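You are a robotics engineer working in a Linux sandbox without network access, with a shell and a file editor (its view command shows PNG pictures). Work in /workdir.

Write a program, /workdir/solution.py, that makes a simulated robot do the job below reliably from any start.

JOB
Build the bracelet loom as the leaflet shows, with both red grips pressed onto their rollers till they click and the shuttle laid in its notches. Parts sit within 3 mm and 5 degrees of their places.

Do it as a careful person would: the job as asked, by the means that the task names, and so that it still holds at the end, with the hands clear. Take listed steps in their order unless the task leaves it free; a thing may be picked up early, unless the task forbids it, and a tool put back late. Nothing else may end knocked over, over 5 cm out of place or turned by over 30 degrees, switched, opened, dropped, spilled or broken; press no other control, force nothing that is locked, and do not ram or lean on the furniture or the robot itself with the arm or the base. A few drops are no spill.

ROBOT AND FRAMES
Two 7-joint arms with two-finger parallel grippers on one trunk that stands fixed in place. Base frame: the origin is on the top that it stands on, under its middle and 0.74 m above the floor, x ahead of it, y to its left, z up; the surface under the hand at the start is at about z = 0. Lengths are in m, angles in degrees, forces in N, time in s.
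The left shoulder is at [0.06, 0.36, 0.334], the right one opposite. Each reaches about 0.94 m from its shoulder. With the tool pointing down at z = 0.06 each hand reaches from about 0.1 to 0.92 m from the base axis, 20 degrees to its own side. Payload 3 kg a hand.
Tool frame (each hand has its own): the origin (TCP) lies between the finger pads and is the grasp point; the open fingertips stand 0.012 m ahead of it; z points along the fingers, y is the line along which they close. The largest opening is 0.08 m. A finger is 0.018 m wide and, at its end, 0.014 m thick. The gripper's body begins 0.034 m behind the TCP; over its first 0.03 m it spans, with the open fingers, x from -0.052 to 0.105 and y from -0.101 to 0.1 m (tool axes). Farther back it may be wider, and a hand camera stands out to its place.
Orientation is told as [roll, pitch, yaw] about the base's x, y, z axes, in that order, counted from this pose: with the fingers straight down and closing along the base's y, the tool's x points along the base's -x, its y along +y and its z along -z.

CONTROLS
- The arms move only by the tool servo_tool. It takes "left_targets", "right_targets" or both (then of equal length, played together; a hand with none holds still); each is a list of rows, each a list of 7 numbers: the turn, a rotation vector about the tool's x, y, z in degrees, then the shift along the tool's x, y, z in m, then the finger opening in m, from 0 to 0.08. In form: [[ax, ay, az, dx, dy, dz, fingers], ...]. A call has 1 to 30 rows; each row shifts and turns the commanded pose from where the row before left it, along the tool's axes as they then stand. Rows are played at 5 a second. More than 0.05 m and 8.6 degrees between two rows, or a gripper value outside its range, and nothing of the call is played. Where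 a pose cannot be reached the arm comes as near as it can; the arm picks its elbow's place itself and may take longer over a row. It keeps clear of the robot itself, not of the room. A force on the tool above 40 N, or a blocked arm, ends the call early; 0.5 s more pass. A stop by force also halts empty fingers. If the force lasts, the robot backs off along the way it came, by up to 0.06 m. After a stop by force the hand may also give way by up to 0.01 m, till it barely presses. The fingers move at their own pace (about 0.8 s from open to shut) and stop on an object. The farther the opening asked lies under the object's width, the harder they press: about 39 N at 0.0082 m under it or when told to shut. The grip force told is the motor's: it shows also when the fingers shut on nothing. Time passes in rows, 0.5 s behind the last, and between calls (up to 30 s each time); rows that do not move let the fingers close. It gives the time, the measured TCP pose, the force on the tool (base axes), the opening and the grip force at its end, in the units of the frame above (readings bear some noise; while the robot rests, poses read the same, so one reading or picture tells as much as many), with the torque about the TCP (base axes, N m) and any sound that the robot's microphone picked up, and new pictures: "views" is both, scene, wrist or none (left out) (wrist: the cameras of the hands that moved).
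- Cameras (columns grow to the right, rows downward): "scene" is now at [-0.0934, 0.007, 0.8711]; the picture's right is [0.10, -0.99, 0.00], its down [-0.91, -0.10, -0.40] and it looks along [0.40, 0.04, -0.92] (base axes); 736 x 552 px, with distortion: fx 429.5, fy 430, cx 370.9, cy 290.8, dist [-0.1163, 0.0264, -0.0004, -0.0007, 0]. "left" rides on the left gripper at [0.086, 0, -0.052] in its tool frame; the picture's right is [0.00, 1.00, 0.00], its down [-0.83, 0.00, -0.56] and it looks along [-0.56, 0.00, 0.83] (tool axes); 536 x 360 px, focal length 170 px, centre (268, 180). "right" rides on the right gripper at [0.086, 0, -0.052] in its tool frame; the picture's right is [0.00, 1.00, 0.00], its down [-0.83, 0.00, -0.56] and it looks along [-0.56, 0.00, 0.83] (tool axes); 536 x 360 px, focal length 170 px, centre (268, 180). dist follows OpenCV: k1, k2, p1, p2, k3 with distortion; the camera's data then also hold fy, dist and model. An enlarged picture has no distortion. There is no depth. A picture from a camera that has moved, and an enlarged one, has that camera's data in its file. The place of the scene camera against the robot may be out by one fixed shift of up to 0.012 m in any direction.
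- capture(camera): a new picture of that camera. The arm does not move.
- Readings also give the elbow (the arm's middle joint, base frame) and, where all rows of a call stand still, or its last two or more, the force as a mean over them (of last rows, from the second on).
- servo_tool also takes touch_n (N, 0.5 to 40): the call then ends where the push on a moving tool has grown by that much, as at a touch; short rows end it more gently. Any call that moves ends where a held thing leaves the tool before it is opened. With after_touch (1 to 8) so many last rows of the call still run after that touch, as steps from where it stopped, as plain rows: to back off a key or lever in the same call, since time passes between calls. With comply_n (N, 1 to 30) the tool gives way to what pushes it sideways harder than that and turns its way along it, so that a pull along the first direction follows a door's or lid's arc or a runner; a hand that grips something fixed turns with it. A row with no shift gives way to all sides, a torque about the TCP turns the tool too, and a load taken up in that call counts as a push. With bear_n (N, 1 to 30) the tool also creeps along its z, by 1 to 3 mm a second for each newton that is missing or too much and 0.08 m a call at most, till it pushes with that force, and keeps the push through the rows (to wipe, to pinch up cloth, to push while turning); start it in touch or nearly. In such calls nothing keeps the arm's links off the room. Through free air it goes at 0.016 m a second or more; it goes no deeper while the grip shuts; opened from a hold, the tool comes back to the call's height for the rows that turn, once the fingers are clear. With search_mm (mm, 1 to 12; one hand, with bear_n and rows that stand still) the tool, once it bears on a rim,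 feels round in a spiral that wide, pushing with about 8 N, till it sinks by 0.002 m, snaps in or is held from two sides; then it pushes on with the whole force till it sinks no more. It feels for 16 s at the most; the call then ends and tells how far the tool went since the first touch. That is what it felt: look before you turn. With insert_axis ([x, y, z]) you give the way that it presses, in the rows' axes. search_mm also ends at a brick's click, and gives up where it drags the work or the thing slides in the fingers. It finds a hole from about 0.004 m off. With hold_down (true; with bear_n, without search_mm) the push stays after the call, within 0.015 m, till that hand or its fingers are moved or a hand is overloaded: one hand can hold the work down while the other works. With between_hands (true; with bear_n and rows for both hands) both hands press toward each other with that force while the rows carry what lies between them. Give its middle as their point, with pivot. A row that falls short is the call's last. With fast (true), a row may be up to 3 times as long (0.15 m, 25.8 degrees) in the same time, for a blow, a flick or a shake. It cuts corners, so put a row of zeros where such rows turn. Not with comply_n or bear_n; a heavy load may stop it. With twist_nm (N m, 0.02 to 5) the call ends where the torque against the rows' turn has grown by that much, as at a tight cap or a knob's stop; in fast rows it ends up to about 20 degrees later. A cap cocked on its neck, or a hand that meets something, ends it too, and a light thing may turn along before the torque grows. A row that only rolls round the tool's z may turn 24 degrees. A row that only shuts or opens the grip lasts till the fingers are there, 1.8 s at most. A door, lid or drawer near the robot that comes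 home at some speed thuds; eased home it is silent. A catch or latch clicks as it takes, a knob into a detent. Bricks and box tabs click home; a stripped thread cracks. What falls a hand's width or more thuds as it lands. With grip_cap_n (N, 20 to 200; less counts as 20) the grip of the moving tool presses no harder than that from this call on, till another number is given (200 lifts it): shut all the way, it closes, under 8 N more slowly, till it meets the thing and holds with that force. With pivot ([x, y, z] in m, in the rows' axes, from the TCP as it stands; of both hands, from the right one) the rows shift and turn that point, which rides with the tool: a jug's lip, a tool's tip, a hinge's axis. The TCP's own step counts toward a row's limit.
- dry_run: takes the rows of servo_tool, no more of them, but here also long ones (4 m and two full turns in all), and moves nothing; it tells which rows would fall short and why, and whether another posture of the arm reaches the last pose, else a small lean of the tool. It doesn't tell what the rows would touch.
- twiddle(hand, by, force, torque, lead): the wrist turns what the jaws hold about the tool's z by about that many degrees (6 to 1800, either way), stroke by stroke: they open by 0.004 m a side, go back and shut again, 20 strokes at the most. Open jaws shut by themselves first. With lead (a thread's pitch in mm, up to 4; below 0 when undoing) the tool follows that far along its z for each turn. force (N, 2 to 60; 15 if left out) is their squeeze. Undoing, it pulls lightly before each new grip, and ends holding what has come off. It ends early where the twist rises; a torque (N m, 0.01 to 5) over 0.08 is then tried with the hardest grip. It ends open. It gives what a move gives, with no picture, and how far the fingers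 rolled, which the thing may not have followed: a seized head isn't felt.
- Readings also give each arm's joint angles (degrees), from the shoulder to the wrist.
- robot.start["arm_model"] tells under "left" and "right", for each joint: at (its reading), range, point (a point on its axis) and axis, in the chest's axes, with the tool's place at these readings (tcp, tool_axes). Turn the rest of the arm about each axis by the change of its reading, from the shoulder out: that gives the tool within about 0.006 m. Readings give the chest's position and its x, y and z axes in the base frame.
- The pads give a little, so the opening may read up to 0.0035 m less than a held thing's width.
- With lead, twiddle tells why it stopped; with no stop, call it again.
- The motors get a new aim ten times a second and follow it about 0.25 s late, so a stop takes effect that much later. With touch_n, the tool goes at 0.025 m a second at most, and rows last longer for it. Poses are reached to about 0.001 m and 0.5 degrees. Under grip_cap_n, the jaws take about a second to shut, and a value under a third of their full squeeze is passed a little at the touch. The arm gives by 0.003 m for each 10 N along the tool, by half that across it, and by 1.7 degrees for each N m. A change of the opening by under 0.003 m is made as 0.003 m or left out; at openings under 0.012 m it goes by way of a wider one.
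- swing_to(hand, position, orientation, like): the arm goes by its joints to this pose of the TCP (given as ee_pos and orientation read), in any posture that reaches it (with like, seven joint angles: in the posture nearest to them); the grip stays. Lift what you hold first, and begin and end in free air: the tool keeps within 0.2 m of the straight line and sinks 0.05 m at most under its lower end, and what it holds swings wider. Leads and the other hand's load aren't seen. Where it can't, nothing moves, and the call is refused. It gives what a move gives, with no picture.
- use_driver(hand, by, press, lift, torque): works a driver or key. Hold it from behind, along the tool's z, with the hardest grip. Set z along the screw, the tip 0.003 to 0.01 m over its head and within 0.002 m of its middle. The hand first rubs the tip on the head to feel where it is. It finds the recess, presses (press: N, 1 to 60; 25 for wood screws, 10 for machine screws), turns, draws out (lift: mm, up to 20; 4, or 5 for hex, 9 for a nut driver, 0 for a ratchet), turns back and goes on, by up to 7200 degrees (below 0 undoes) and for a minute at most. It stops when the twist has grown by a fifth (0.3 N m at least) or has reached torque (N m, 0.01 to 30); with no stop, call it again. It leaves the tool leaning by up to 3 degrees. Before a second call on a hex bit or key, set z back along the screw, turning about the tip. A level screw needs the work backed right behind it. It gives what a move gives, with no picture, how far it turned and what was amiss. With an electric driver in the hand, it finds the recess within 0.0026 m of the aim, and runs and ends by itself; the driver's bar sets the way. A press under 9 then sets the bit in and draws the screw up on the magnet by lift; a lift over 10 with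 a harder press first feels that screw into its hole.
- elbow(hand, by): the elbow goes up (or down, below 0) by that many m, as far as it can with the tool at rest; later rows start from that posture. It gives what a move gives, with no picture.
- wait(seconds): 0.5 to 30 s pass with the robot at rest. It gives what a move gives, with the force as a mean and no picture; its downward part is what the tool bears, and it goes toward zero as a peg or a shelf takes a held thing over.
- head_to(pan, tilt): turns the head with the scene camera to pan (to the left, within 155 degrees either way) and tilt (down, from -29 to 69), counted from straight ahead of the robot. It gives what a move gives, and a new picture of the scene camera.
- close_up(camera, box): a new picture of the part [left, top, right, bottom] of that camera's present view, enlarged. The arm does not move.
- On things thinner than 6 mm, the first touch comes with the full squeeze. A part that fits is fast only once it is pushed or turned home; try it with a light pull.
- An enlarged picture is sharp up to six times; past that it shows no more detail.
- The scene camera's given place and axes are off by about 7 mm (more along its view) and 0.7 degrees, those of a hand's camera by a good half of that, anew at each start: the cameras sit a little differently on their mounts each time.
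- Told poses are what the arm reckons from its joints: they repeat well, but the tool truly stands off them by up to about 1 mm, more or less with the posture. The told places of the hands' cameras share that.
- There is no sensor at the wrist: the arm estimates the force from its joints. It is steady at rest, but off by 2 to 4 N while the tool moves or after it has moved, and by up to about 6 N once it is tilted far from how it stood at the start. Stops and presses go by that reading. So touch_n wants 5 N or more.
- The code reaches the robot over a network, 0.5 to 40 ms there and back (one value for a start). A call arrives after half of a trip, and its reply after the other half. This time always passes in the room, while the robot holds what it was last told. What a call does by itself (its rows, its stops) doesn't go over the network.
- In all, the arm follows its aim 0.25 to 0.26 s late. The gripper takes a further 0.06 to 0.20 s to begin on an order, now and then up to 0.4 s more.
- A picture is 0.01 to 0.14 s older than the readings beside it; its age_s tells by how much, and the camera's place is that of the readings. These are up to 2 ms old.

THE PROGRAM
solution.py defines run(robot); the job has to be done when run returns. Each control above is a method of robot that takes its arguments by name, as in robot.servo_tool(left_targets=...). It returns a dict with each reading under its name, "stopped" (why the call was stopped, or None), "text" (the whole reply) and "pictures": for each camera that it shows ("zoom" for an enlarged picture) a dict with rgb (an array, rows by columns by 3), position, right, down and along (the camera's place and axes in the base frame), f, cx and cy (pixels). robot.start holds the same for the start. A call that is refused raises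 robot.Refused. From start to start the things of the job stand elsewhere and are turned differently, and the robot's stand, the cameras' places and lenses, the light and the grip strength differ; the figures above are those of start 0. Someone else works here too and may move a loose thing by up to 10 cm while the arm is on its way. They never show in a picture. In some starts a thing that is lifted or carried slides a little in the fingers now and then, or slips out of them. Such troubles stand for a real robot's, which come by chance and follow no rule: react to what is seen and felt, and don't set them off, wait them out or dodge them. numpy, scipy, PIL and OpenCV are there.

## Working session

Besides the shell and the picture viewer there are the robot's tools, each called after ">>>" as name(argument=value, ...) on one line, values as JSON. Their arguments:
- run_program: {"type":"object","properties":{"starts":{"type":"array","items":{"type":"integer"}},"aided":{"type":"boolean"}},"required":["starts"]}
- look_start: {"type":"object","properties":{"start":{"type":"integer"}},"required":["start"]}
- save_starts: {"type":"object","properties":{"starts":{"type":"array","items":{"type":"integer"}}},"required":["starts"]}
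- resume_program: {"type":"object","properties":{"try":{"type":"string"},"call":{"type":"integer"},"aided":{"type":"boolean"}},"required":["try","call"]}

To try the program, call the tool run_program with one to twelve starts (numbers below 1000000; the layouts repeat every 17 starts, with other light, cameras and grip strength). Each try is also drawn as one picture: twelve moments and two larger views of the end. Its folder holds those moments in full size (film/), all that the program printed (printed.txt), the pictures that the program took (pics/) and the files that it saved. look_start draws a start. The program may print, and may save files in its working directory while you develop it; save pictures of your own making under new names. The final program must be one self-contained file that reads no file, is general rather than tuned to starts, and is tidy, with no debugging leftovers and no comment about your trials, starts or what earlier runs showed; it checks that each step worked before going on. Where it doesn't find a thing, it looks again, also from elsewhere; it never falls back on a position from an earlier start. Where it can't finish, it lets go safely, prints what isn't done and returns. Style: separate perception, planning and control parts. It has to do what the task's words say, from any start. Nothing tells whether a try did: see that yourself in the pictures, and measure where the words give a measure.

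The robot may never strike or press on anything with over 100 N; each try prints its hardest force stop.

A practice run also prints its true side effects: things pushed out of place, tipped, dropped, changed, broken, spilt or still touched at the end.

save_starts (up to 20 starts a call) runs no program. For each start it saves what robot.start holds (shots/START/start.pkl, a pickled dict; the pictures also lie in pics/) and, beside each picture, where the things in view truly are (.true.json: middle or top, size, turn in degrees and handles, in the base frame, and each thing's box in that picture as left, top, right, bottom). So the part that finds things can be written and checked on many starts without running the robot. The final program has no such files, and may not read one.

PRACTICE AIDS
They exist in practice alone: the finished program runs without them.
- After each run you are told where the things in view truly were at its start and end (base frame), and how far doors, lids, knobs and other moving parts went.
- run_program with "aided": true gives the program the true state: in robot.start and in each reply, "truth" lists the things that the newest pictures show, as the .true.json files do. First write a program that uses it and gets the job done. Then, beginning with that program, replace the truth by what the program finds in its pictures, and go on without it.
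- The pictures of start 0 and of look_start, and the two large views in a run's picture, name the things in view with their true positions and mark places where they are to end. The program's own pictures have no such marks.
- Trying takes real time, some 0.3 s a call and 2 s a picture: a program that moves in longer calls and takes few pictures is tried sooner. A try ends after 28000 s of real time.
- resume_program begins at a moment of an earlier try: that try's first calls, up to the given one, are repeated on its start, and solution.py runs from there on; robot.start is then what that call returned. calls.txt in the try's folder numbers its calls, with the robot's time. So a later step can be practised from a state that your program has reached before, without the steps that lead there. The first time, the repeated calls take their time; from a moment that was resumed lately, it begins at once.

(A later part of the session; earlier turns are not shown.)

```bash
cd /workdir && sed -n 314,373p dev/p4_control.py; cat dev/p2b_world.py; cat dev/zdebug.py
```

```text
            score, pose = world.fit_seated(views, part)
            log("EXAMINE", seat.name, round(score, 2), tw(inverse(world.base.local @ seat.pose) @ pose))
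            show(views, [part], world)
        world.lay(part, pose)
        if score < CONVINCING:
            world.forget(part)
        if score < CONVINCING or not part.seat:
            raise Setback(f"the {seat.name} is not in its seat")

    def scan(self, camera):
        """Forgets the loose parts that have gone from their places and looks for the missing ones."""
        world, overview = self.world, self.view(camera)
        for part in world.loose() if camera == "scene" else ():
            if ColourSearch(overview, part.kind, world.bodies(part, *world.rests)).is_gone(part.local):
                log("gone", part.kind.name)
                world.forget(part)
        for kind in world.missing():
            others = world.bodies(*world.rests)
            for _, pose in ColourSearch(overview, kind, others).candidates()[:3]:
                close = self.view(camera, padded(kind.shape, pose, 0.02))
                score, pose = world.identify(close, kind, apply(pose, kind.shape.middle), 0.012, others)
                log("found", kind.name, round(score, 2), tw(pose))
                if score > CONVINCING:
                    world.add(Part(kind, pose))
                    break

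    def search(self):
        """Looks over the table with the hands' cameras for as long as a part is missing."""
        for x, y in SEARCH_PLACES:
            for hand in HANDS if y > 0 else HANDS[::-1]:
                looks = plan_looks(self.arms.rooms()[hand], np.array([x, y, 0]), (0,), 0.3)
                if looks and self.world.missing() and not self.world.held(hand):
                    self.arms.send(hand, looks[0])
                    self.rig.rest()
                    self.scan(hand)
                    break

    def survey(self):
        """Brings the world up to date with the arms out of the way."""
        self.arms.park()
        view = self.find_loom()
        for part in self.world.seated():
            if self.world.looks_disturbed(view, part):
                self.inspect(part)
        log("scene seats", *[round(float(part.last_agreement), 2) for part in self.world.seated()])
        self.scan("scene")
        if self.world.missing():
            self.search()

    def confirm(self, part, hand):
        """Measures a loose part anew with a hand's camera."""
        world, kind, view = self.world, part.kind, self.view(hand, padded(part.shape, part.local, 0.025))
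        score, pose = world.try_lying(view, kind, part.local, world.bodies(part))
        log("confirm", part.kind.name, round(score, 2), tw(inverse(part.local) @ pose))
        if score < 0.7:
            middle = apply(part.local, part.shape.middle)
            other_score, other_pose = world.identify(view, kind, middle, 0.02, world.bodies(part, *world.rests))
            log("identified", round(other_score, 2), tw(inverse(part.local) @ nearest_twin(kind, other_pose, part.local)))
            if other_score > score + 0.1:
                score, pose = other_score, nearest_twin(kind, other_pose, part.local)


class Part(Body):
    """A part of the kit: loose on the table, held in a hand, or seated in the loom."""

    def __init__(self, kind, local, parent=None):
        super().__init__(kind.shape, local, parent)
        self.kind, self.seat, self.clicked = kind, None, False
        self.last_agreement = 0.8
        self.play = ON_AXLE if kind in (ROLLER, GRIP) else IN_SEAT

    def awaits_click(self):
        return self.kind is GRIP and not self.clicked

    def rests(self):
        """The rest that the part is in: a plate can only stand on its edge if one holds it."""
        stands = self.kind.rest and np.allclose(self.local[2], self.kind.lies[0][2], atol=0.01)
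        return [Body(self.kind.rest, self.local, self.parent)] if stands else []


def levelled(pose):
    return shift(*pose[:2, 3]) @ turn("z", heading(pose[:3, 0]))


def half_turned(shape, pose):
    """The pose turned end for end about the upright through the shape's middle."""
    middle = shift(*apply(pose, shape.middle))
    return middle @ turn("z", 180) @ inverse(middle) @ pose


def nearest_twin(kind, pose, other):
    """Of the poses in which a part looks as it does at pose, the one that is nearest to other."""
    return min((pose @ twin for twin in kind.twins), key=lambda twin: separation(twin, other)[1])


def mismatch(kind, pose, other):
    return separation(nearest_twin(kind, pose, other), other)


def sits_in(seat, pose):
    """True if a part at a pose in the loom's frame is in a seat; a grip need only be on its axle."""
    miss = to_twist(inverse(seat.pose) @ nearest_twin(seat.kind, pose, seat.pose))
    angle = np.degrees(np.linalg.norm(miss[4 if seat.kind in (ROLLER, GRIP) else 3:]))
    if seat.kind is GRIP:
        return abs(miss[0]) < seat.depth and np.linalg.norm(miss[1:3]) < 5 * MM and angle < 25
    return np.linalg.norm(miss[:3]) < 2.7 * MM and angle < 4.5


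class World:
    """What is known about the things on the table, and where a hand has got stuck."""

    def __init__(self):
        self.base = None
        self.parts, self.rests, self.furniture, self.snags = [], [], [], []
        self.holds = {hand: Correction(hand) for hand in HANDS}
        self.widths = {}

    def bodies(self, *without):
        everything = [self.base, *self.parts, *self.rests, *self.furniture]
        return [body for body in everything if body and body not in without]

    def solids(self, *without):
        """Shapes and poses of the bodies that are not in a hand."""
        return [(body.shape, body.pose()) for body in self.bodies(*map(self.held, HANDS), *without)]

    def loose(self, kind=None):
        return [part for part in self.parts if part.parent is None and kind in (None, part.kind)]

    def seated(self, kind=None):
        return [part for part in self.parts if part.seat and kind in (None, part.kind)]

    def held(self, hand):
        return next((part for part in self.parts if part.parent is self.holds[hand]), None)

    def missing(self):
        return [kind for kind, count in KIT
                for _ in range(count - sum(part.kind is kind for part in self.parts))]

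    def open_seats(self):
        return [seat for seat in SEATS if all(part.seat is not seat for part in self.parts)]

    def due_seats(self):
        seats = self.open_seats()
        return [seat for seat in seats if seat.kind is seats[0].kind]

    def in_hand(self, hand):
        """The pose of the held part in the tool's frame."""
        return self.holds[hand].local @ self.held(hand).local

    def grasp(self, hand):
        return Pinch(inverse(self.in_hand(hand)), self.widths[hand], 0)

    def add(self, part):
        self.parts.append(part)
        self.rests += part.rests()

    def forget(self, part):
        self.parts.remove(part)

    def grab(self, hand, part, in_hand, width):
        self.holds[hand].local, self.widths[hand] = np.eye(4), width
        part.parent, part.local, part.seat = self.holds[hand], in_hand, None

    def lay(self, part, pose):
        """Notes where a part has come to rest, which may be one of the open seats."""
        part.parent, part.local, part.seat = None, pose, None
        local = inverse(self.base.local) @ pose
        for seat in self.open_seats():
            if seat.kind is part.kind and sits_in(seat, local):
                short = min(0, (inverse(seat.pose) @ local)[0, 3]) if part.awaits_click() else 0
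                part.parent, part.local, part.seat = self.base, seat.pose @ shift(x=short), seat
        part.clicked &= part.seat is not None

    def fit_loom(self, views, reaches=FINE, without=None):
        """Fits the loom as the first view has it, and the other views to that; returns the agreement."""
        bodies = [self.base, *(part for part in self.seated() if part is not without)]
        self.base.local = levelled(self.base.local)
        spreads = {self.base: ON_TABLE} | {view.play: CAMERA_PLAY for view in views[1:]}
        fit(views, bodies, spreads, self.bodies(), reaches)
        return agreement(views, bodies, self.bodies())

    def _track(self, views, part, frame, steady, astray):
        """Fits a part as if it had stayed put and, unless that does well, as if it had moved.

        Returns the agreement, and whether a move explains the pictures clearly better.
        """
        start, trials = frame.expected(), []
        for spread, reaches in ((steady, FINE), (astray, FINE), (astray, COARSE + FINE)):
            frame.local = start
            fit(views, [part], {frame: spread}, self.bodies(), reaches)
            trials.append((agreement(views, [part], self.bodies()), spread is astray, frame.local))
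            if trials[-1][0] > 0.85:
                break
        log("track", part.kind.name, *[(round(float(t[0]), 2), tw(inverse(start) @ t[2])) for t in trials])
        score, has_moved, frame.local = max(trials, key=lambda trial: trial[0] - trial[1] * (0.36 - 0.3 * trial[0]))
        return score, has_moved

    def fit_held(self, views, hand):
        """Fits how a part sits in a hand, where it may have slid; returns the agreement."""
        part = self.held(hand)
        score, has_slid = self._track(views, part, self.holds[hand], FIRM_IN_HAND, SLID_IN_HAND)
        if has_slid:
            log("SLID")
            self.grab(hand, part, self.in_hand(hand), self.widths[hand])
        return score

    def fit_seated(self, views, part):
        """The agreement and the fitted pose of a part that should be in its seat."""
        self.fit_loom(views, without=part)
        seated = part.local
        score, _ = self._track(views, part, part, part.play, FREE)
        pose, part.local = part.pose(), seated
        return score, pose

    def looks_disturbed(self, view, part):
        """True if the scene camera bears a seated part out much less than it did last time."""
        seated, before = part.local, part.last_agreement
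        fit([view], [part], {part: part.play}, self.bodies(), FINE[1:])
        part.last_agreement = agreement([view], [part], self.bodies())
        part.local = seated
        return part.last_agreement < before - 0.2

    def try_lying(self, view, kind, pose, others):
        """How well a part that lies about at a pose fits a view, and its fitted pose."""
        footing, eye = Frame(shift(*pose[:2, 3])), view.pose()[:3, 3]
        part = Part(kind, inverse(footing.local) @ pose, footing)
        others = others + part.rests()
        depth_error = 6 * np.linalg.norm(pose[:3, 3] - eye) ** 2
        fit([view], [part], {footing: (10, 10, 0.3 + depth_error, 0.05, 0.05, 5)}, others)
        sight = part.pose()[:3, 3] - eye
        place = levelled(moved(footing.local, -sight * footing.local[2, 3] / sight[2]))
        return agreement([view], [part], others), place @ part.local

    def identify(self, view, kind, place, slack, others):
        """Score and pose of the best fit of a part that lies on the table near a place."""
        search, scale = ColourSearch(view, kind, others), view.scale(place)
        hits = [search.best_turn(view.project(place), int(slack * scale) + 2, lie) for lie in kind.lies]
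        poses = [pose for score, pose in hits if score > max(hit[0] for hit in hits) - 0.2]
        poses += [search.slide(half_turned(kind.shape, pose), int(0.02 * scale))[1] for pose in poses
                  if mismatch(kind, pose, half_turned(kind.shape, pose))[1] > 1]
        return max((self.try_lying(view, kind, pose, others) for pose in poses), key=lambda t: t[0])


# ---- dev only ----
import pickle as _pk, time as _time, traceback as _tb
from PIL import Image as _Image
np.set_printoptions(suppress=True,linewidth=250,precision=3)
_LOG=open('log.txt','w'); _T0=_time.time(); _N=[0,0]; _B=[]
def log(*a): print(*a,file=_LOG,flush=True)
def tw(T): t=to_twist(T); return np.r_[t[:3]*1000,np.degrees(t[3:])].round(2)
_call0=Rig._call
def _call(self,control,**k):
    _N[0]+=1
    try: r=_call0(self,control,**k)
    except Setback as e: log(f'  #{_N[0]}',control,'REFUSED',e); raise
    h=k.get('hand') or ('left' if 'left_targets' in k else 'right' if 'right_targets' in k else None)
    o={a:b for a,b in k.items() if not a.endswith('targets') and a not in('hand','position','orientation','like')}
    extra={a:b for a,b in r.items() if not a.startswith(('stopped','left_','right_','chest','head ','left joints','right joints')) and a not in('stopped','text','time_s','pictures','truth','taken')}
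    if h and 'left_ee_pos' in r:
        log(f'  #{_N[0]} t{r["time_s"]}',control,h,len(k.get(h+'_targets',[])),o or '',r[h+'_ee_pos'],r[h+'_orientation'],'F',r[h+'_force'],'M',r[h+'_ft_torque'],'g',r[h+'_finger_gap'],'dq%.0f'%np.abs(self.joints(h)-k['like']).max() if 'like' in k else '','STOP '+r['stopped'].replace('; the commanded pose now lies on the row\'s line, as far along as the tool got','').replace('the force on the tool changed by as much as was asked','touch') if r['stopped'] else '',extra or '')
    elif extra and control!='close_up': log(f'  #{_N[0]}',control,extra)
    if r.get('truth'): self.truth=r['truth']
    return r
Rig._call=_call
_view0=View.__init__
def _view(self,picture,camera,mount,cast,state):
    _view0(self,picture,camera,mount,cast,state); _N[1]+=1; self.id=_N[1]; self.camera=camera
    p=dict(picture); p['rgb']=cv2.imencode('.jpg',p['rgb'],[cv2.IMWRITE_JPEG_QUALITY,97,cv2.IMWRITE_JPEG_SAMPLING_FACTOR,cv2.IMWRITE_JPEG_SAMPLING_FACTOR_444])[1]
    with open('views.pkl','ab') as f: _pk.dump((self.id,p,camera,mount.local,cast,vars(state)),f)
    b=_B[0]
    with open('worlds.pkl','ab') as f: _pk.dump((self.id,snapshot(b) if b.world.base else None,getattr(b.rig,'truth',None)),f)
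    log(f'  #{_N[0]} view',self.id,camera)
View.__init__=_view
def overlay(view,bodies,others=(),s=1.5,reach=0.001):
    im=cv2.resize(view.image.clip(0,255).astype('u1'),None,fx=s,fy=s,interpolation=cv2.INTER_CUBIC)
    for e in visible_edges([view],bodies,others):
        e.scan(reach); o,sc=e.match(np.zeros(len(e.points)))
        for p,c,r in zip(e.pixels,sc,e.rim):
            cv2.circle(im,tuple((((p+.5)*s-.5)*4).round().astype(int).tolist()),2,((0,255,0) if r else (0,255,255)) if c>(.25 if r else .12) else (255,0,0) if r else (255,128,0),-1,cv2.LINE_AA,2)
    return im
def show(views,bodies,world):
    for v in views: _Image.fromarray(overlay(v,bodies,world.bodies())).save(f'o{v.id:03d}.jpg',quality=90)
def snapshot(b):
    w=b.world; name=lambda p: None if p.parent is None else 'base' if p.parent is w.base else p.parent.parent
    d=dict(base=w.base.local,site=b.site and vars(b.site),snags=w.snags,widths=w.widths,parts=[(p.kind.name,p.local,name(p),p.seat and p.seat.name,p.clicked) for p in w.parts],rests=[(r.shape is SIDE.rest,r.local) for r in w.rests],leaf=w.furniture[0].local,
      holds={h:f.local for h,f in w.holds.items()},mounts={c:m.local for c,m in b.eyes.mounts.items()},casts=b.eyes.casts,aims=b.rig.aims,fa=b.rig.finger_aims,
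      pics={c:dict(p,rgb=np.broadcast_to(np.uint8(0),p['rgb'].shape[:2]+(0,))) for c,p in b.eyes.pictures.items()},n=_N[0])
    return d
def checkpoint(b):
    _pk.dump(snapshot(b),open(f'ck{_N[0]}.pkl','wb')); log('CHECKPOINT',_N[0],'cpu',round(_time.process_time()))
def restore(b,d):
    w=b.world; K={k.name:k for k,_ in KIT}; w.base=Body(BASE.shape,d['base']); w.furniture=[Body(LEAFLET.shape,d['leaf'])]
    w.parts=[Part(K[k],T,None if p is None else w.base if p=='base' else w.holds[p]) for k,T,p,*_ in d['parts']]
    for p,r in zip(w.parts,d['parts']): p.seat=next((s for s in SEATS if s.name==r[3]),None); p.clicked=r[4]
    b.site=d['site'] and Site(**d['site']); w.snags=d.get('snags',[]); w.widths=d['widths']
    w.rests=[Body(SIDE.rest if s else COMB.rest,T) for s,T in d['rests']]
    for h in HANDS: w.holds[h].local=d['holds'][h]
    b.eyes.mounts={c:Correction() for c in d['mounts']}
    for c in d['mounts']: b.eyes.mounts[c].local=d['mounts'][c]
    b.eyes.casts=d['casts']; b.eyes.pictures=d['pics']; b.rig.aims=d['aims']; b.rig.finger_aims=d['fa']; _N[0]=d['n']
#END
_look0=Lookout.__init__
def _look(self,rig,arms,world):
    if 'CK' in globals(): self.rig,self.arms,self.world=rig,arms,world
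    else: _look0(self,rig,arms,world)
Lookout.__init__=_look
_init0=Builder.__init__
def _init(self,robot):
    _B[:]=[self]; _init0(self,robot)
    if 'CK' in globals():
        restore(self,CK); r=self.arms.rise; self.arms.rise=lambda h,z: z<.3 and r(h,z)
Builder.__init__=_init
```

```bash
cd /workdir && sed -n 1,330p dev/p3_planning.py
```

```text
# ======================================================================================
# Planning
# ======================================================================================

HOVER = 0.07
PARKED = np.array([-12.0, -35.0, 0.0, 140.0, 0.0, 75.0, -45.0])
AMPLE = 0.03
STAND_OFF = 6 * MM
ROOMY = np.array([0.028, 0.02])
SLIDE = 0.042
REGRASP_COST, DEAD_END_COST = 3, 15
SHARING_GAP, HANDOVER_SPARE, HANDOVER_STROKE = 0.008, 0.02, 0.06
MEETING_PLACES = ((0.33, 0, 0.17), (0.26, 0, 0.2), (0.33, 0, 0.26))
CLEARING = np.array([0.42, 0.0])


class Setback(Exception):
    """A step did not work; it may work after another look."""


class Snag(Setback):
    """A step did not work because of where a hand went; another way may do better."""


def gap(solids, obstacles):
    """The least distance between two sets of posed shapes, counted up to AMPLE."""
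    least = AMPLE
    for (a, pose_a), (b, pose_b) in itertools.product(solids, obstacles):
        offset = pose_a[:3, 3] - pose_b[:3, 3]
        if offset @ offset > (a.radius + b.radius + AMPLE) ** 2:
            continue
        relative = inverse(pose_b) @ pose_a
        corners = apply(relative, a.corners)
        if max((corners.min(axis=0) - b.high).max(), (b.low - corners.max(axis=0)).max()) > least:
            continue
        for one, other, pose in ((a, b, relative), (b, a, inverse(relative))):
            points = apply(pose, one.probes)
            points = points[((points > other.low - least) & (points < other.high + least)).all(axis=1)]
            if len(points):
                least = min(least, other.distance(points).min())
        if least < 0:
            break
    return least


def lowest(solids):
    return min(apply(pose, shape.corners)[:, 2].min() for shape, pose in solids)


def lean(tool):
    """The angle between the fingers and straight down."""
    return np.degrees(np.arccos(np.clip(-tool[2, 2], -1, 1)))


def hand_solids(tool):
    return [(PALM, tool), (CAMERA_BODY, tool)]


def gripper_solids(tool, opening, load=()):
    """The gripper at a pose, with a load that is posed in the tool's frame."""
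    return hand_solids(tool) + finger_solids(tool, opening) + [(shape, tool @ pose) for shape, pose in load]


def cheapest(plans):
    return min(filter(None, plans), key=lambda plan: plan.cost, default=None)


def shortest_route(costs, is_clear, verdicts):
    """The cheapest chain of clear links from node 0 to node 1; links are only tested when needed."""
    for (a, b), clear in verdicts.items():
        costs[a, b] = costs[b, a] = costs[a, b] if clear else np.inf
    for _ in range(1500):
        lengths, before = dijkstra(costs, indices=1, return_predecessors=True)
        if np.isinf(lengths[0]):
            break
        route = [0]
        while route[-1] != 1:
            route.append(before[route[-1]])
        for a, b in itertools.pairwise(route):
            verdicts[a, b] = verdicts.get((a, b)) or is_clear(a, b)
            if not verdicts[a, b]:
                costs[a, b] = costs[b, a] = np.inf
                break
        else:
            return route
    return None


def discomfort(joints):
    """A cost for postures that are near a joint's end, twisted, stretched or folded up."""
    room = np.minimum(joints - JOINT_LOW, JOINT_HIGH - joints)
    cramped = 3 * ramp(room, np.array([30, 25, 30, 10, 30, 15, 30]), 0) ** 2 + 1e3 * (room < 2.5)
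    twisted = (joints / np.array([110, 130, 110, np.inf, 130, np.inf, np.inf])) ** 2
    elbow = joints[..., 3]
    stretched = 3 * ramp(elbow, 65, 30) ** 2 + 1e3 * (elbow < 36)
    folded = 3 * ramp(elbow - 9 * ramp(abs(joints[..., 2]), 60, 10), 160, 168)
    return (cramped + twisted).sum(axis=-1) + stretched + folded


def nearest_posture(hand, tool, joints, within=45):
    options = postures(hand, tool)
    options = options[(discomfort(options) < 1e3) & (np.abs(options - joints).max(axis=1) < within)]
    return min(options, key=lambda option: np.linalg.norm(option - joints), default=None)


def look_pose(target, yaw, tilt, distance):
    """A tool pose whose camera sees the target a little above the fingers."""
    tool = turn("z", yaw) @ FINGERS_DOWN @ turn("y", tilt)
    return moved(tool, target - apply(tool @ HAND_CAMERA, distance * np.array([0, -0.15, 0.99])))


def raised(tool, height, aside=0.0):
    """A pose on the way up, which starts straight and has veered by aside at the hovering height."""
    return moved(tool, height * UP + ramp(height, 0.015, HOVER) * aside)


@dataclass
class Station:
    """A tool pose to work at, and the posture above it from which it is reached."""
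    tool: np.ndarray
    aside: np.ndarray
    joints: np.ndarray
    hover_joints: np.ndarray
    opening: float
    cost: float


class Room:
    """What one arm has to keep clear of: things on the table, the wall, the trunk and the other arm."""

    def __init__(self, hand, things, other_joints=PARKED, other_opening=WIDEST, snags=()):
        self.hand, self.things = hand, things
        self.snags = [tool for snagged, tool in snags if snagged == hand]
        frames = joint_frames(OTHER[hand], other_joints)
        self.other_balls = arm_balls(OTHER[hand], frames)
        self.fixtures = [(TRUNK, np.eye(4)), (WALL, np.eye(4)), *gripper_solids(frames[-1], other_opening)]
        self._stations = {}

    def gripper_gap(self, tool, opening, load=()):
        """Clearance of the gripper and its load from the things."""
        solids = gripper_solids(tool, opening, load)
        height = lowest(solids)
        return height if height < 0 else min(height, gap(solids, self.things))

    def links_gap(self, joints):
        """Clearance of the links from everything."""
        balls = arm_balls(self.hand, joint_frames(self.hand, joints))
        radii = BALL_RADII[:, None] + BALL_RADII
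        own = np.linalg.norm(balls[:, None] - balls, axis=-1) - radii
        other = np.linalg.norm(balls[:, None] - self.other_balls, axis=-1) - radii
        links, sizes = balls[ELBOW_BALLS], BALL_RADII[ELBOW_BALLS]
        gaps = [own[WRIST_BALLS, STAND_BALLS].min(), other.min(), (links[:, 2] - sizes).min()]
        for shape, pose in self.things + self.fixtures:
            gaps.append(self._ball_gap(shape, pose, links, sizes))
        return min(gaps)

    def arm_gap(self, joints, opening, load=()):
        """Clearance of the links from everything, and of the gripper from the robot and the wall."""
        frames = joint_frames(self.hand, joints)
        solids = gripper_solids(frames[-1], opening, load)
        before_wrist = slice(WRIST_BALLS.start - 1)
        centres = np.vstack([arm_balls(self.hand, frames)[before_wrist], self.other_balls])
        radii = np.r_[BALL_RADII[before_wrist], BALL_RADII]
        gaps = [self._ball_gap(shape, pose, centres, radii) for shape, pose in solids]
        return min(*gaps, gap(solids, self.fixtures), self.links_gap(joints))

    @staticmethod
    def _ball_gap(shape, pose, centres, radii):
        local = apply(inverse(pose), centres)
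        rough = np.linalg.norm(local - local.clip(shape.low, shape.high), axis=1) - radii
        if rough.min() > AMPLE:
            return AMPLE
        return np.maximum(rough, shape.distance(local) - radii).min()

    def clear_postures(self, tool, opening, load=(), margin=0.008, tries=8):
        """Postures at a tool pose that touch nothing, the easiest first."""
        options = postures(self.hand, tool)
        costs = discomfort(options)
        for _ in range(tries):
            if not len(costs) or costs.min() >= 1e3:
                return
            joints = options[costs.argmin()]
            costs[np.abs(options - joints).max(axis=1) < 20] = np.inf
            if self.arm_gap(joints, opening, load) >= margin:
                yield joints

    def free_posture(self, tool, opening=WIDEST, load=()):
        if self.gripper_gap(tool, opening, load) < 0.02:
            return None
        return next(self.clear_postures(tool, opening, load, margin=0.02), None)

    def station(self, tool, width, entry=(0, 0, 0)):
        """A way to take or leave a thing of some width at a tool pose, or None.

        The tool comes down to the pose shifted by entry, and goes on from there. It comes straight
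        down, except that it may slant in toward the table where the arm cannot fold up enough.
        """
        key = (*(tool[:3].ravel() * 2000).round(), width, *entry)
        if key not in self._stations:
            outward = (tool[:3, 3] - SHOULDERS[self.hand]) * (1, 1, 0)
            found = self._find_station(tool, width, entry, 0 * outward)
            if not found and tool[2, 3] < 0.025 and np.linalg.norm(outward) < 0.24:
                found = self._find_station(tool, width, entry, 0.05 * unit(outward))
            self._stations[key] = found
        return self._stations[key]

    def _find_station(self, tool, width, entry, aside):
        way = [tool] + [raised(moved(tool, entry), HOVER * share, aside) for share in (0, 0.3, 0.6, 1)]
        height = lowest(gripper_solids(tool, width or 0))
        if height < 1.5 * MM or not (discomfort(postures(self.hand, tool)) < 1e3).any():
            return None
        body_gap = gap([solid for pose in way for solid in hand_solids(pose)], self.things)
        if body_gap < 2 * MM:
            return None
        for spare, margin in ((22, 4), (14, 3), (9, 2), (6, 0.5)):
            opening = min(WIDEST, width + spare * MM) if width else 0
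            if all(gap(finger_solids(pose, opening), self.things) >= margin * MM for pose in way):
                break
        else:
            return None
        tight = ramp(spare, 22, 0) + ramp(body_gap, 8 * MM, 0) + ramp(height, 3.5 * MM, 2 * MM)
        stations = []
        for joints in self.clear_postures(tool, opening):
            hover = nearest_posture(self.hand, way[-1], joints)
            clearance = 0 if hover is None else min(self.arm_gap(stop, opening) for stop in (joints, hover))
            if clearance >= 0.008:
                cost = (discomfort(joints) + discomfort(hover)) / 2 + 4 * ramp(clearance, AMPLE, 0.008) ** 2
                stations.append(Station(tool, aside, joints, hover, opening, cost + tight + self.wariness(tool)))
            if clearance > 0.024:
                break
        return cheapest(stations)

    def wariness(self, tool):
        """A cost for going where the hand has got stuck before."""
        return sum(ramp(distance, 0.06, 0.02) * (1 + 2 * ramp(angle, 30, 0))
                   for distance, angle in (separation(tool, snag) for snag in self.snags))

    def path(self, start, goal, opening, load, effort):
        """Postures to swing through, ending with the goal, such that nothing is touched; or None.

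        An effort of 1 tries the straight way only, 2 also plain detours, 3 also random ones.
        """
        def clearances(joints):
            tool = joint_frames(self.hand, joints)[-1]
            return np.array([self.gripper_gap(tool, opening, load), self.arm_gap(joints, opening, load)])

        def is_clear(a, b):
            steps = np.linspace(stops[a], stops[b], int(np.abs(stops[b] - stops[a]).max() / 2) + 3)
            needed = np.minimum(needs.get(a, ROOMY), needs.get(b, ROOMY))
            if any((clearances(joints) < needed).any() for joints in random.permutation(steps[1:-1])):
                return False
            places = np.array([joint_frames(self.hand, joints)[-1][:3, 3] for joints in steps])
            bulge = np.linalg.norm(places - np.linspace(places[0], places[-1], len(steps)), axis=1)
            return bulge.max() < 0.14 and places[:, 2].min() > places[[0, -1], 2].min() - 0.03

        random, stops, verdicts = np.random.default_rng(0), [start, goal], {}
        needs = {end: np.minimum(ROOMY, clearances(stops[end]) - 4 * MM) for end in (0, 1)}
        scattered = (centre + random.normal(0, spread, 7) for centre in (start, goal, (start + goal) / 2)
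                     for spread in np.linspace(5, 35, 80))
        for stopovers in ((), self._stopovers(start, goal), scattered)[:effort]:
            stops += [joints for joints in stopovers
                      if discomfort(joints) < 8 and (clearances(joints) >= ROOMY).all()]
            places = [joint_frames(self.hand, joints)[-1][:3, 3] for joints in stops]
            route = shortest_route(0.7 + cdist(stops, stops) / 100 + cdist(places, places) / 0.2,
                                   is_clear, verdicts)
            if route:
                return [stops[index] for index in route[1:]]
        return None

    def _stopovers(self, start, goal):
        """Postures above and beside the straight way between two postures, and on the way to parking."""
        yield PARKED
        for a, b, count in ((start, goal, 6), (start, PARKED, 3), (goal, PARKED, 3)):
            ends = [joint_frames(self.hand, joints)[-1][:3, 3] for joints in (a, b)]
            for joints, place in zip(np.linspace(a, b, count), np.linspace(*ends, count)):
                tool = make_pose(joint_frames(self.hand, joints)[-1][:3, :3], place)
                inward = unit(np.r_[CLEARING - place[:2], 0])
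                for up, aside in ((0.04, 0), (0.1, 0), (0.04, 0.05), (0.12, 0.09)):
                    stop = nearest_posture(self.hand, moved(tool, up * UP + aside * inward), joints)
                    if stop is not None:
                        yield stop


def plan_looks(room, target, asides, distance=0.25):
    """Postures from which a camera sees a target from different sides, each shifted by an aside."""
    chosen = []
    for aside in asides:
        options = []
        for yaw, tilt in itertools.product(range(-180, 180, 30), (0, 20)):
            joints = room.free_posture(look_pose(target, yaw, tilt, distance) @ shift(y=aside))
            if joints is not None:
                alike = sum(3 * ramp(abs((yaw - other + 180) % 360 - 180), 100, 0) for other, _ in chosen)
                options.append((discomfort(joints) + tilt / 40 + alike, yaw, joints))
        if options:
            chosen.append(min(options, key=lambda option: option[0])[1:])
    return sorted((joints for _, joints in chosen), key=lambda joints: joints[6])


def plan_watch(rooms, points, worker):
    """A posture from which a camera sees points past the working tool and across it, or None."""
    options, target = [], points.mean(axis=0)
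    for yaw, tilt, distance in itertools.product(range(-180, 180, 15), (-35, -20, -5), (0.3, 0.36)):
        tool = look_pose(target, yaw, tilt, distance)
        eye = (tool @ HAND_CAMERA)[:3, 3]
        hidden = np.any([shape.hides(apply(inverse(pose), eye), apply(inverse(pose), points))
                         for shape, pose in hand_solids(worker) + rooms[0].things], axis=0)
        options.append((10 * distance + 8 * hidden.mean() - 4 * abs(unit(target - eye) @ worker[:3, 1]), tool))
    for _, tool in sorted(options, key=lambda option: option[0]):
        joints = rooms[0].free_posture(tool)
        if joints is not None and all(room.arm_gap(joints, WIDEST) > 0.025 for room in rooms):
            return joints
    return None


@dataclass
class Hold:
    """How a hand holds a part at a station."""
    hand: str
    grasp: Pinch
    station: Station
    cost: float


def is_workable(tool):
    return lean(tool) < 62 and abs(tool[2, 1]) < 0.55


def lean_cost(tool):
```

```bash
cd /workdir && sed -n 331,620p dev/p3_planning.py
```

```text
    return (lean(tool) / 30) ** 2 + 4 * tool[2, 1] ** 2


@functools.cache
def grasps_of(kind):
    """Every pinch of a kind at every tilt at which the hand stays clear of the part itself."""
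    found = {}
    for pinch, quarter, tilt, flip, back in itertools.product(
            kind.pinches, turns("y", 4), kind.tilts, turns("z", 2), kind.stand_backs):
        grasp = pinch.pose @ quarter @ turn("y", tilt) @ flip @ shift(z=-back * MM)
        if gap(hand_solids(grasp), [(kind.shape, np.eye(4))]) > 6 * MM:
            for twin in kind.twins:
                key = tuple((twin @ grasp * 2000).round().ravel())
                found.setdefault(key, Pinch(twin @ grasp, pinch.width, pinch.cost + back / 10))
    return list(found.values())


def rooms_among(things, snags=()):
    return {hand: Room(hand, things, snags=snags) for hand in HANDS}


def plan_holds(room, grasps, pose, entry=(0, 0, 0), slack=0.0, limit=np.inf):
    """The easiest way for a hand to hold a part at a pose, and those that cost up to slack more."""
    holds = []
    options = [(grasp.cost + lean_cost(pose @ grasp.pose), grasp)
               for grasp in grasps if is_workable(pose @ grasp.pose)]
    for cost, grasp in sorted(options, key=lambda option: option[0]):
        station = room.station(pose @ grasp.pose, grasp.width, entry) if cost < limit else None
        if station:
            holds.append(Hold(room.hand, grasp, station, cost + station.cost))
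            limit = min(limit, holds[-1].cost + slack)
    return [hold for hold in holds if hold.cost <= limit]


def all_holds(rooms, kind, pose, entry=(0, 0, 0), slack=5.0):
    return [hold for room in rooms.values() for hold in plan_holds(room, grasps_of(kind), pose, entry, slack)]


def twin_grasps(kind, grasp):
    return [Pinch(twin @ grasp.pose, grasp.width, 0) for twin in kind.twins]


@dataclass
class Route:
    """How a part is taken and where it goes next: into its seat, onto the table or to the other hand.

    The cost is that of the whole way to the seat.
    """
    first: Hold
    cost: float
    place: Station = None
    seat: Seat = None
    stage: np.ndarray = None
    handover: "Handover" = None


def plan_carry(rooms, kind, holds, pose, entry=(0, 0, 0), limit=np.inf):
    """Of some holds on a part, the one with which the same hand gets it to a pose most easily."""
    best = None
    for hold in sorted(holds, key=lambda hold: hold.cost):
        grasps = twin_grasps(kind, hold.grasp) if hold.cost < limit else ()
        place = cheapest(plan_holds(rooms[hold.hand], grasps, pose, entry, limit=limit - hold.cost))
        if place:
            limit = hold.cost + place.cost
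            best = Route(hold, limit, place.station)
    return best


def free_spots(things, radius, count=3):
    """Places on the table, handy for both arms, with as much room round them as there is."""
    spots = np.array(list(itertools.product(np.arange(0.16, 0.5, 0.02), np.arange(-0.44, 0.45, 0.02), [0])))
    space = np.min([np.linalg.norm((spots - place)[:, :2], axis=1) - 0.16 for place in SHOULDERS.values()], axis=0)
    for shape, pose in [*things, (TRUNK, np.eye(4))]:
        corners = apply(pose, shape.corners)
        outline = cv2.convexHull(np.float32(corners[:, :2]))
        distances = [-cv2.pointPolygonTest(outline, tuple(spot[:2]), True) for spot in spots]
        space = np.minimum(space, np.array(distances) - 0.03 * (corners[:, 2].max() > 0.045))
    merits = np.where(space > radius + 0.012, np.minimum(space, radius + 0.07) - 0.1 * abs(spots[:, 1]), -np.inf)
    chosen = []
    while len(chosen) < count and merits.max() > -np.inf:
        chosen.append(spots[merits.argmax()])
        merits[np.linalg.norm(spots - chosen[-1], axis=1) < 0.15] = -np.inf
    return chosen


def plan_staging(rooms, kind, holds, onward, keep_off=()):
    """Where to put a held part down so that it can be taken again with one of the onward holds."""
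    best = None
    spots = free_spots([*rooms["left"].things, *keep_off], kind.shape.radius)
    for lie, spot, yaw in itertools.product(kind.lies[1 if kind.rest else 0:], spots, turns("z", 8)):
        stage, limit = shift(*spot) @ yaw @ lie, best.cost - 0.3 if best else np.inf
        there = plan_carry(rooms, kind, holds, moved(stage, MM * UP), limit=limit)
        if there:
            again = plan_carry(rooms, kind, onward, stage, limit=limit - there.cost)
            cost = there.cost + (again.cost if again else DEAD_END_COST)
            best = cheapest([best, replace(there, cost=cost, stage=stage)])
    return best and replace(best, cost=best.cost + REGRASP_COST)


def plan_let_go(room, radius):
    """A posture high over a free spot of the table, or None."""
    spots = free_spots(room.things, radius) or free_spots(room.things, radius / 2)
    choices = (room.free_posture(shift(*spot[:2], radius + 0.08) @ yaw @ FINGERS_DOWN)
               for spot in spots for yaw in turns("z", 4))
    return min((joints for joints in choices if joints is not None), key=discomfort, default=None)


@dataclass
class Handover:
    """The taker's grasp, and for each hand its opening and its posture before they meet."""
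    grasp: Pinch
    postures: dict
    cost: float


def sharing_gap(first, second):
    """The clearance between two hands while either one comes to a part that the other holds."""
    def coming(grasp):
        return [solid for back in (0, 0.015, 0.03) for solid in
                gripper_solids(grasp.pose @ shift(z=-back), min(WIDEST, grasp.width + HANDOVER_SPARE))]

    shut = [gripper_solids(grasp.pose, grasp.width) for grasp in (first, second)]
    least = gap(*shut)
    return least if least < SHARING_GAP else min(least, gap(coming(first), shut[1]), gap(coming(second), shut[0]))


def plan_meeting(things, shape, giver, given, taken):
    """Where in the air two hands can both hold a part with their grasps; or None."""
    taker, grasps = OTHER[giver], {giver: given.pose, OTHER[giver]: taken.pose}
    wrists = [apply(grasps[hand], (0, 0, -0.15)) for hand in HANDS]
    abreast = make_pose(Rotation.align_vectors([(0, 1, 0)], [wrists[0] - wrists[1]])[0].as_matrix(), 0)
    options = []
    for place, yaw, spin in itertools.product(MEETING_PLACES, (0, -30, 30), turns("y", 12)):
        pose = shift(*place) @ turn("z", yaw) @ spin @ abreast @ shift(*-shape.middle)
        choices = [postures(hand, pose @ grasps[hand]) for hand in (giver, taker)]
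        if all(len(choice) for choice in choices):
            joints = [choice[discomfort(choice).argmin()] for choice in choices]
            options.append((sum(map(discomfort, joints)) + 10 * (place[2] - 0.15), pose, *joints))
    for cost, pose, giving, taking in sorted(options, key=lambda option: option[0])[:15]:
        before, after = (nearest_posture(hand, pose @ grasps[hand] @ shift(z=-HANDOVER_STROKE), joints)
                         for hand, joints in ((taker, taking), (giver, giving)))
        if cost > 100 or before is None or after is None:
            continue
        alone = [(Room(giver, things), giving, [(shape, inverse(given.pose))]),
                 (Room(giver, things), after, []), (Room(taker, things), before, [])]
        if (all(room.gripper_gap(joint_frames(room.hand, joints)[-1], WIDEST, load) > 0.025
                and room.arm_gap(joints, WIDEST, load) > 0.02 for room, joints, load in alone)
                and Room(taker, things, giving, given.width).links_gap(taking) > 0.02):
            return Handover(taken, {giver: giving, taker: before}, cost)
    return None


def plan_handover(rooms, kind, holds, onward):
    """How to pass a held part to the other hand so that it has one of the onward holds."""
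    def wrist(grasp):
        return apply(grasp.pose, (0, 0, -0.12))

    pairs, routes = [], []
    for hold, place in itertools.product(holds, onward):
        for taken in twin_grasps(kind, place.grasp) if hold.hand != place.hand else ():
            apart = np.linalg.norm(wrist(hold.grasp) - wrist(taken))
            if apart > 0.16:
                pairs.append((hold.cost + place.cost + 2 * ramp(apart, 0.24, 0.16), hold, taken))
    for cost, hold, taken in sorted(pairs, key=lambda pair: pair[0])[:3000]:
        clearance = sharing_gap(hold.grasp, taken)
        if clearance >= SHARING_GAP:
            meeting = plan_meeting(rooms[hold.hand].things, kind.shape, hold.hand, hold.grasp, taken)
            cost += REGRASP_COST + 2 * ramp(clearance, AMPLE, SHARING_GAP)
            routes.append(meeting and Route(hold, cost + meeting.cost, handover=meeting))
            if len(routes) >= (5 if any(routes) else 15):
                break
    return cheapest(routes)


def plan_route(rooms, holds, seat, loom):
    """The easiest way to a seat for a part that can be held in these ways; or None."""
    kind, goal, entry = seat.kind, loom @ seat.pose, seat.entry(loom)
    route = plan_carry(rooms, kind, holds, goal, entry)
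    if holds and (not route or route.cost > REGRASP_COST + 4):
        regrasp = plan_handover if kind.rest else plan_staging
        route = cheapest([route, regrasp(rooms, kind, holds, all_holds(rooms, kind, goal, entry))])
    return route and replace(route, seat=seat)


def pushing_tools(point, direction):
    """Costs and poses of a tool whose shut fingertips touch a point, to push it in a level direction."""
    tips = np.vstack([apply(pose, shape.pieces[0]) for shape, pose in finger_solids(np.eye(4), 0)])
    for back, aside, roll in itertools.product((5, 15, 30, 45), range(-40, 41, 20), range(0, 360, 90)):
        tool = (turn("z", heading(direction)) @ turn("x", aside) @ turn("y", -back) @ FINGERS_DOWN
                @ turn("z", roll))
        corners = apply(tool, tips)
        foremost = corners[corners @ direction > (corners @ direction).max() - MM]
        cost = abs(back - 20) / 30 + (aside / 35) ** 2 + roll % 180 / 90
        yield cost, moved(tool, point - foremost.mean(axis=0))


@dataclass
class Squeeze:
    """For each hand the station just off an end of a roller and the direction in which it pushes."""
    stations: dict
    directions: dict
    cost: float


def plan_squeezes(rooms, grip, seat):
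    """Ways to push a grip toward its seat and the axle's far tip against it, the easiest first."""
    ends = [apply(grip, (GRIP.shape.low[0] - MM, 0, 0)),
            apply(seat @ inverse(GRIP_ON_ROLLER), (AXLE_TAIL * MM, 0, 0))]
    along, pairs = unit(ends[1] - ends[0]), []
    for hands in (HANDS, HANDS[::-1]):
        directions = dict(zip(hands, (along, -along)))
        options = [[(cost + discomfort(postures(hand, tool)).min(initial=1e3) + rooms[hand].wariness(tool), tool)
                    for cost, tool in pushing_tools(end - STAND_OFF * directions[hand], directions[hand])]
                   for hand, end in zip(hands, ends)]
        pairs += [(a[0] + b[0], dict(zip(hands, (a[1], b[1]))), directions)
                  for a, b in itertools.product(*options) if a[0] + b[0] < 12]
    for cost, tools, directions in sorted(pairs, key=lambda pair: pair[0]):
        left, right = (rooms[hand].station(tools[hand], None) for hand in HANDS)
        if left and right and all(Room("left", [], other, 0).arm_gap(joints, 0) > 0.025
                                  for joints in (left.joints, left.hover_joints)
                                  for other in (right.joints, right.hover_joints)):
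            yield Squeeze({"left": left, "right": right}, directions, cost)


def loom_solids(loom, seats):
    return [(BASE.shape, loom), *((seat.kind.shape, loom @ seat.pose) for seat in seats)]


def building_cost(things, loom, limit):
    """How hard it is to fit the rollers and grips to a loom at a pose; counted up to a limit."""
    cost = 0.0
    for seat in sorted(seats_of(ROLLER) + seats_of(GRIP), key=lambda seat: (loom @ seat.pose)[0, 3]):
        before, pose = loom_solids(loom, seats_before(seat)), loom @ seat.pose
        plans = [cheapest(all_holds(rooms_among(things + before), seat.kind, pose, seat.entry(loom), 0))]
        if seat.kind is GRIP and plans[0]:
            rooms = rooms_among([*things, *before, (GRIP.shape, pose)])
            plans.append(next(plan_squeezes(rooms, pose, pose), None))
        cost += sum(plan.cost ** 2 / 2 if plan else 2 * DEAD_END_COST for plan in plans)
        if cost > limit:
            break
    return cost


def taking_cost(things, kind, pose):
    """How hard it may be to take a part whose place is only known to a few millimetres."""
    rooms = rooms_among(things)
    holds = [cheapest(all_holds(rooms, kind, moved(pose, 4 * MM * way[:3, 0]), slack=0)) for way in turns("z", 3)]
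    return max(hold.cost if hold else DEAD_END_COST for hold in holds)


def in_the_way(solids, start, end):
    """True if something stands where the base would slide from one pose to another."""
    first, *later = ((BASE.shape, between(start, end, share)) for share in (0, 0.35, 0.7, 1))
    return any(gap(later, [solid]) < min(0.01, gap([first], [solid]) - MM) for solid in solids)


@dataclass
class Site:
    """Which way round the loom is built on its base, and where it should stand for the rollers."""
    start: np.ndarray
    end: np.ndarray
    cost: float


def plan_sites(things, small_parts, base):
    """For each way round the best site; the base is only slid a little, where the arms need room."""
    toward = heading(CLEARING - base[:2, 3])
    slides = [(0, 0, 0), *itertools.product([SLIDE], toward + np.array([0, -30, 30, -60, 60]), (0, -20, 20))]
    for twin in BASE.twins:
        best = Site(base @ twin, base @ twin, np.inf)
        for length, direction, yaw in slides:
            end = moved(best.start @ turn("z", yaw), length * turn("z", direction)[:3, 0])
            cost = 0
            if length:
                if in_the_way([*things, (TRUNK, np.eye(4))], best.start, end):
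                    continue
                cost = 4 + abs(yaw) / 20 + 3 * sum(in_the_way([part], best.start, end) for part in small_parts)
            if cost + 1 < best.cost:
                cost += building_cost(things, end, best.cost - cost)
                best = cheapest([best, Site(best.start, end, cost)])
        yield best
```

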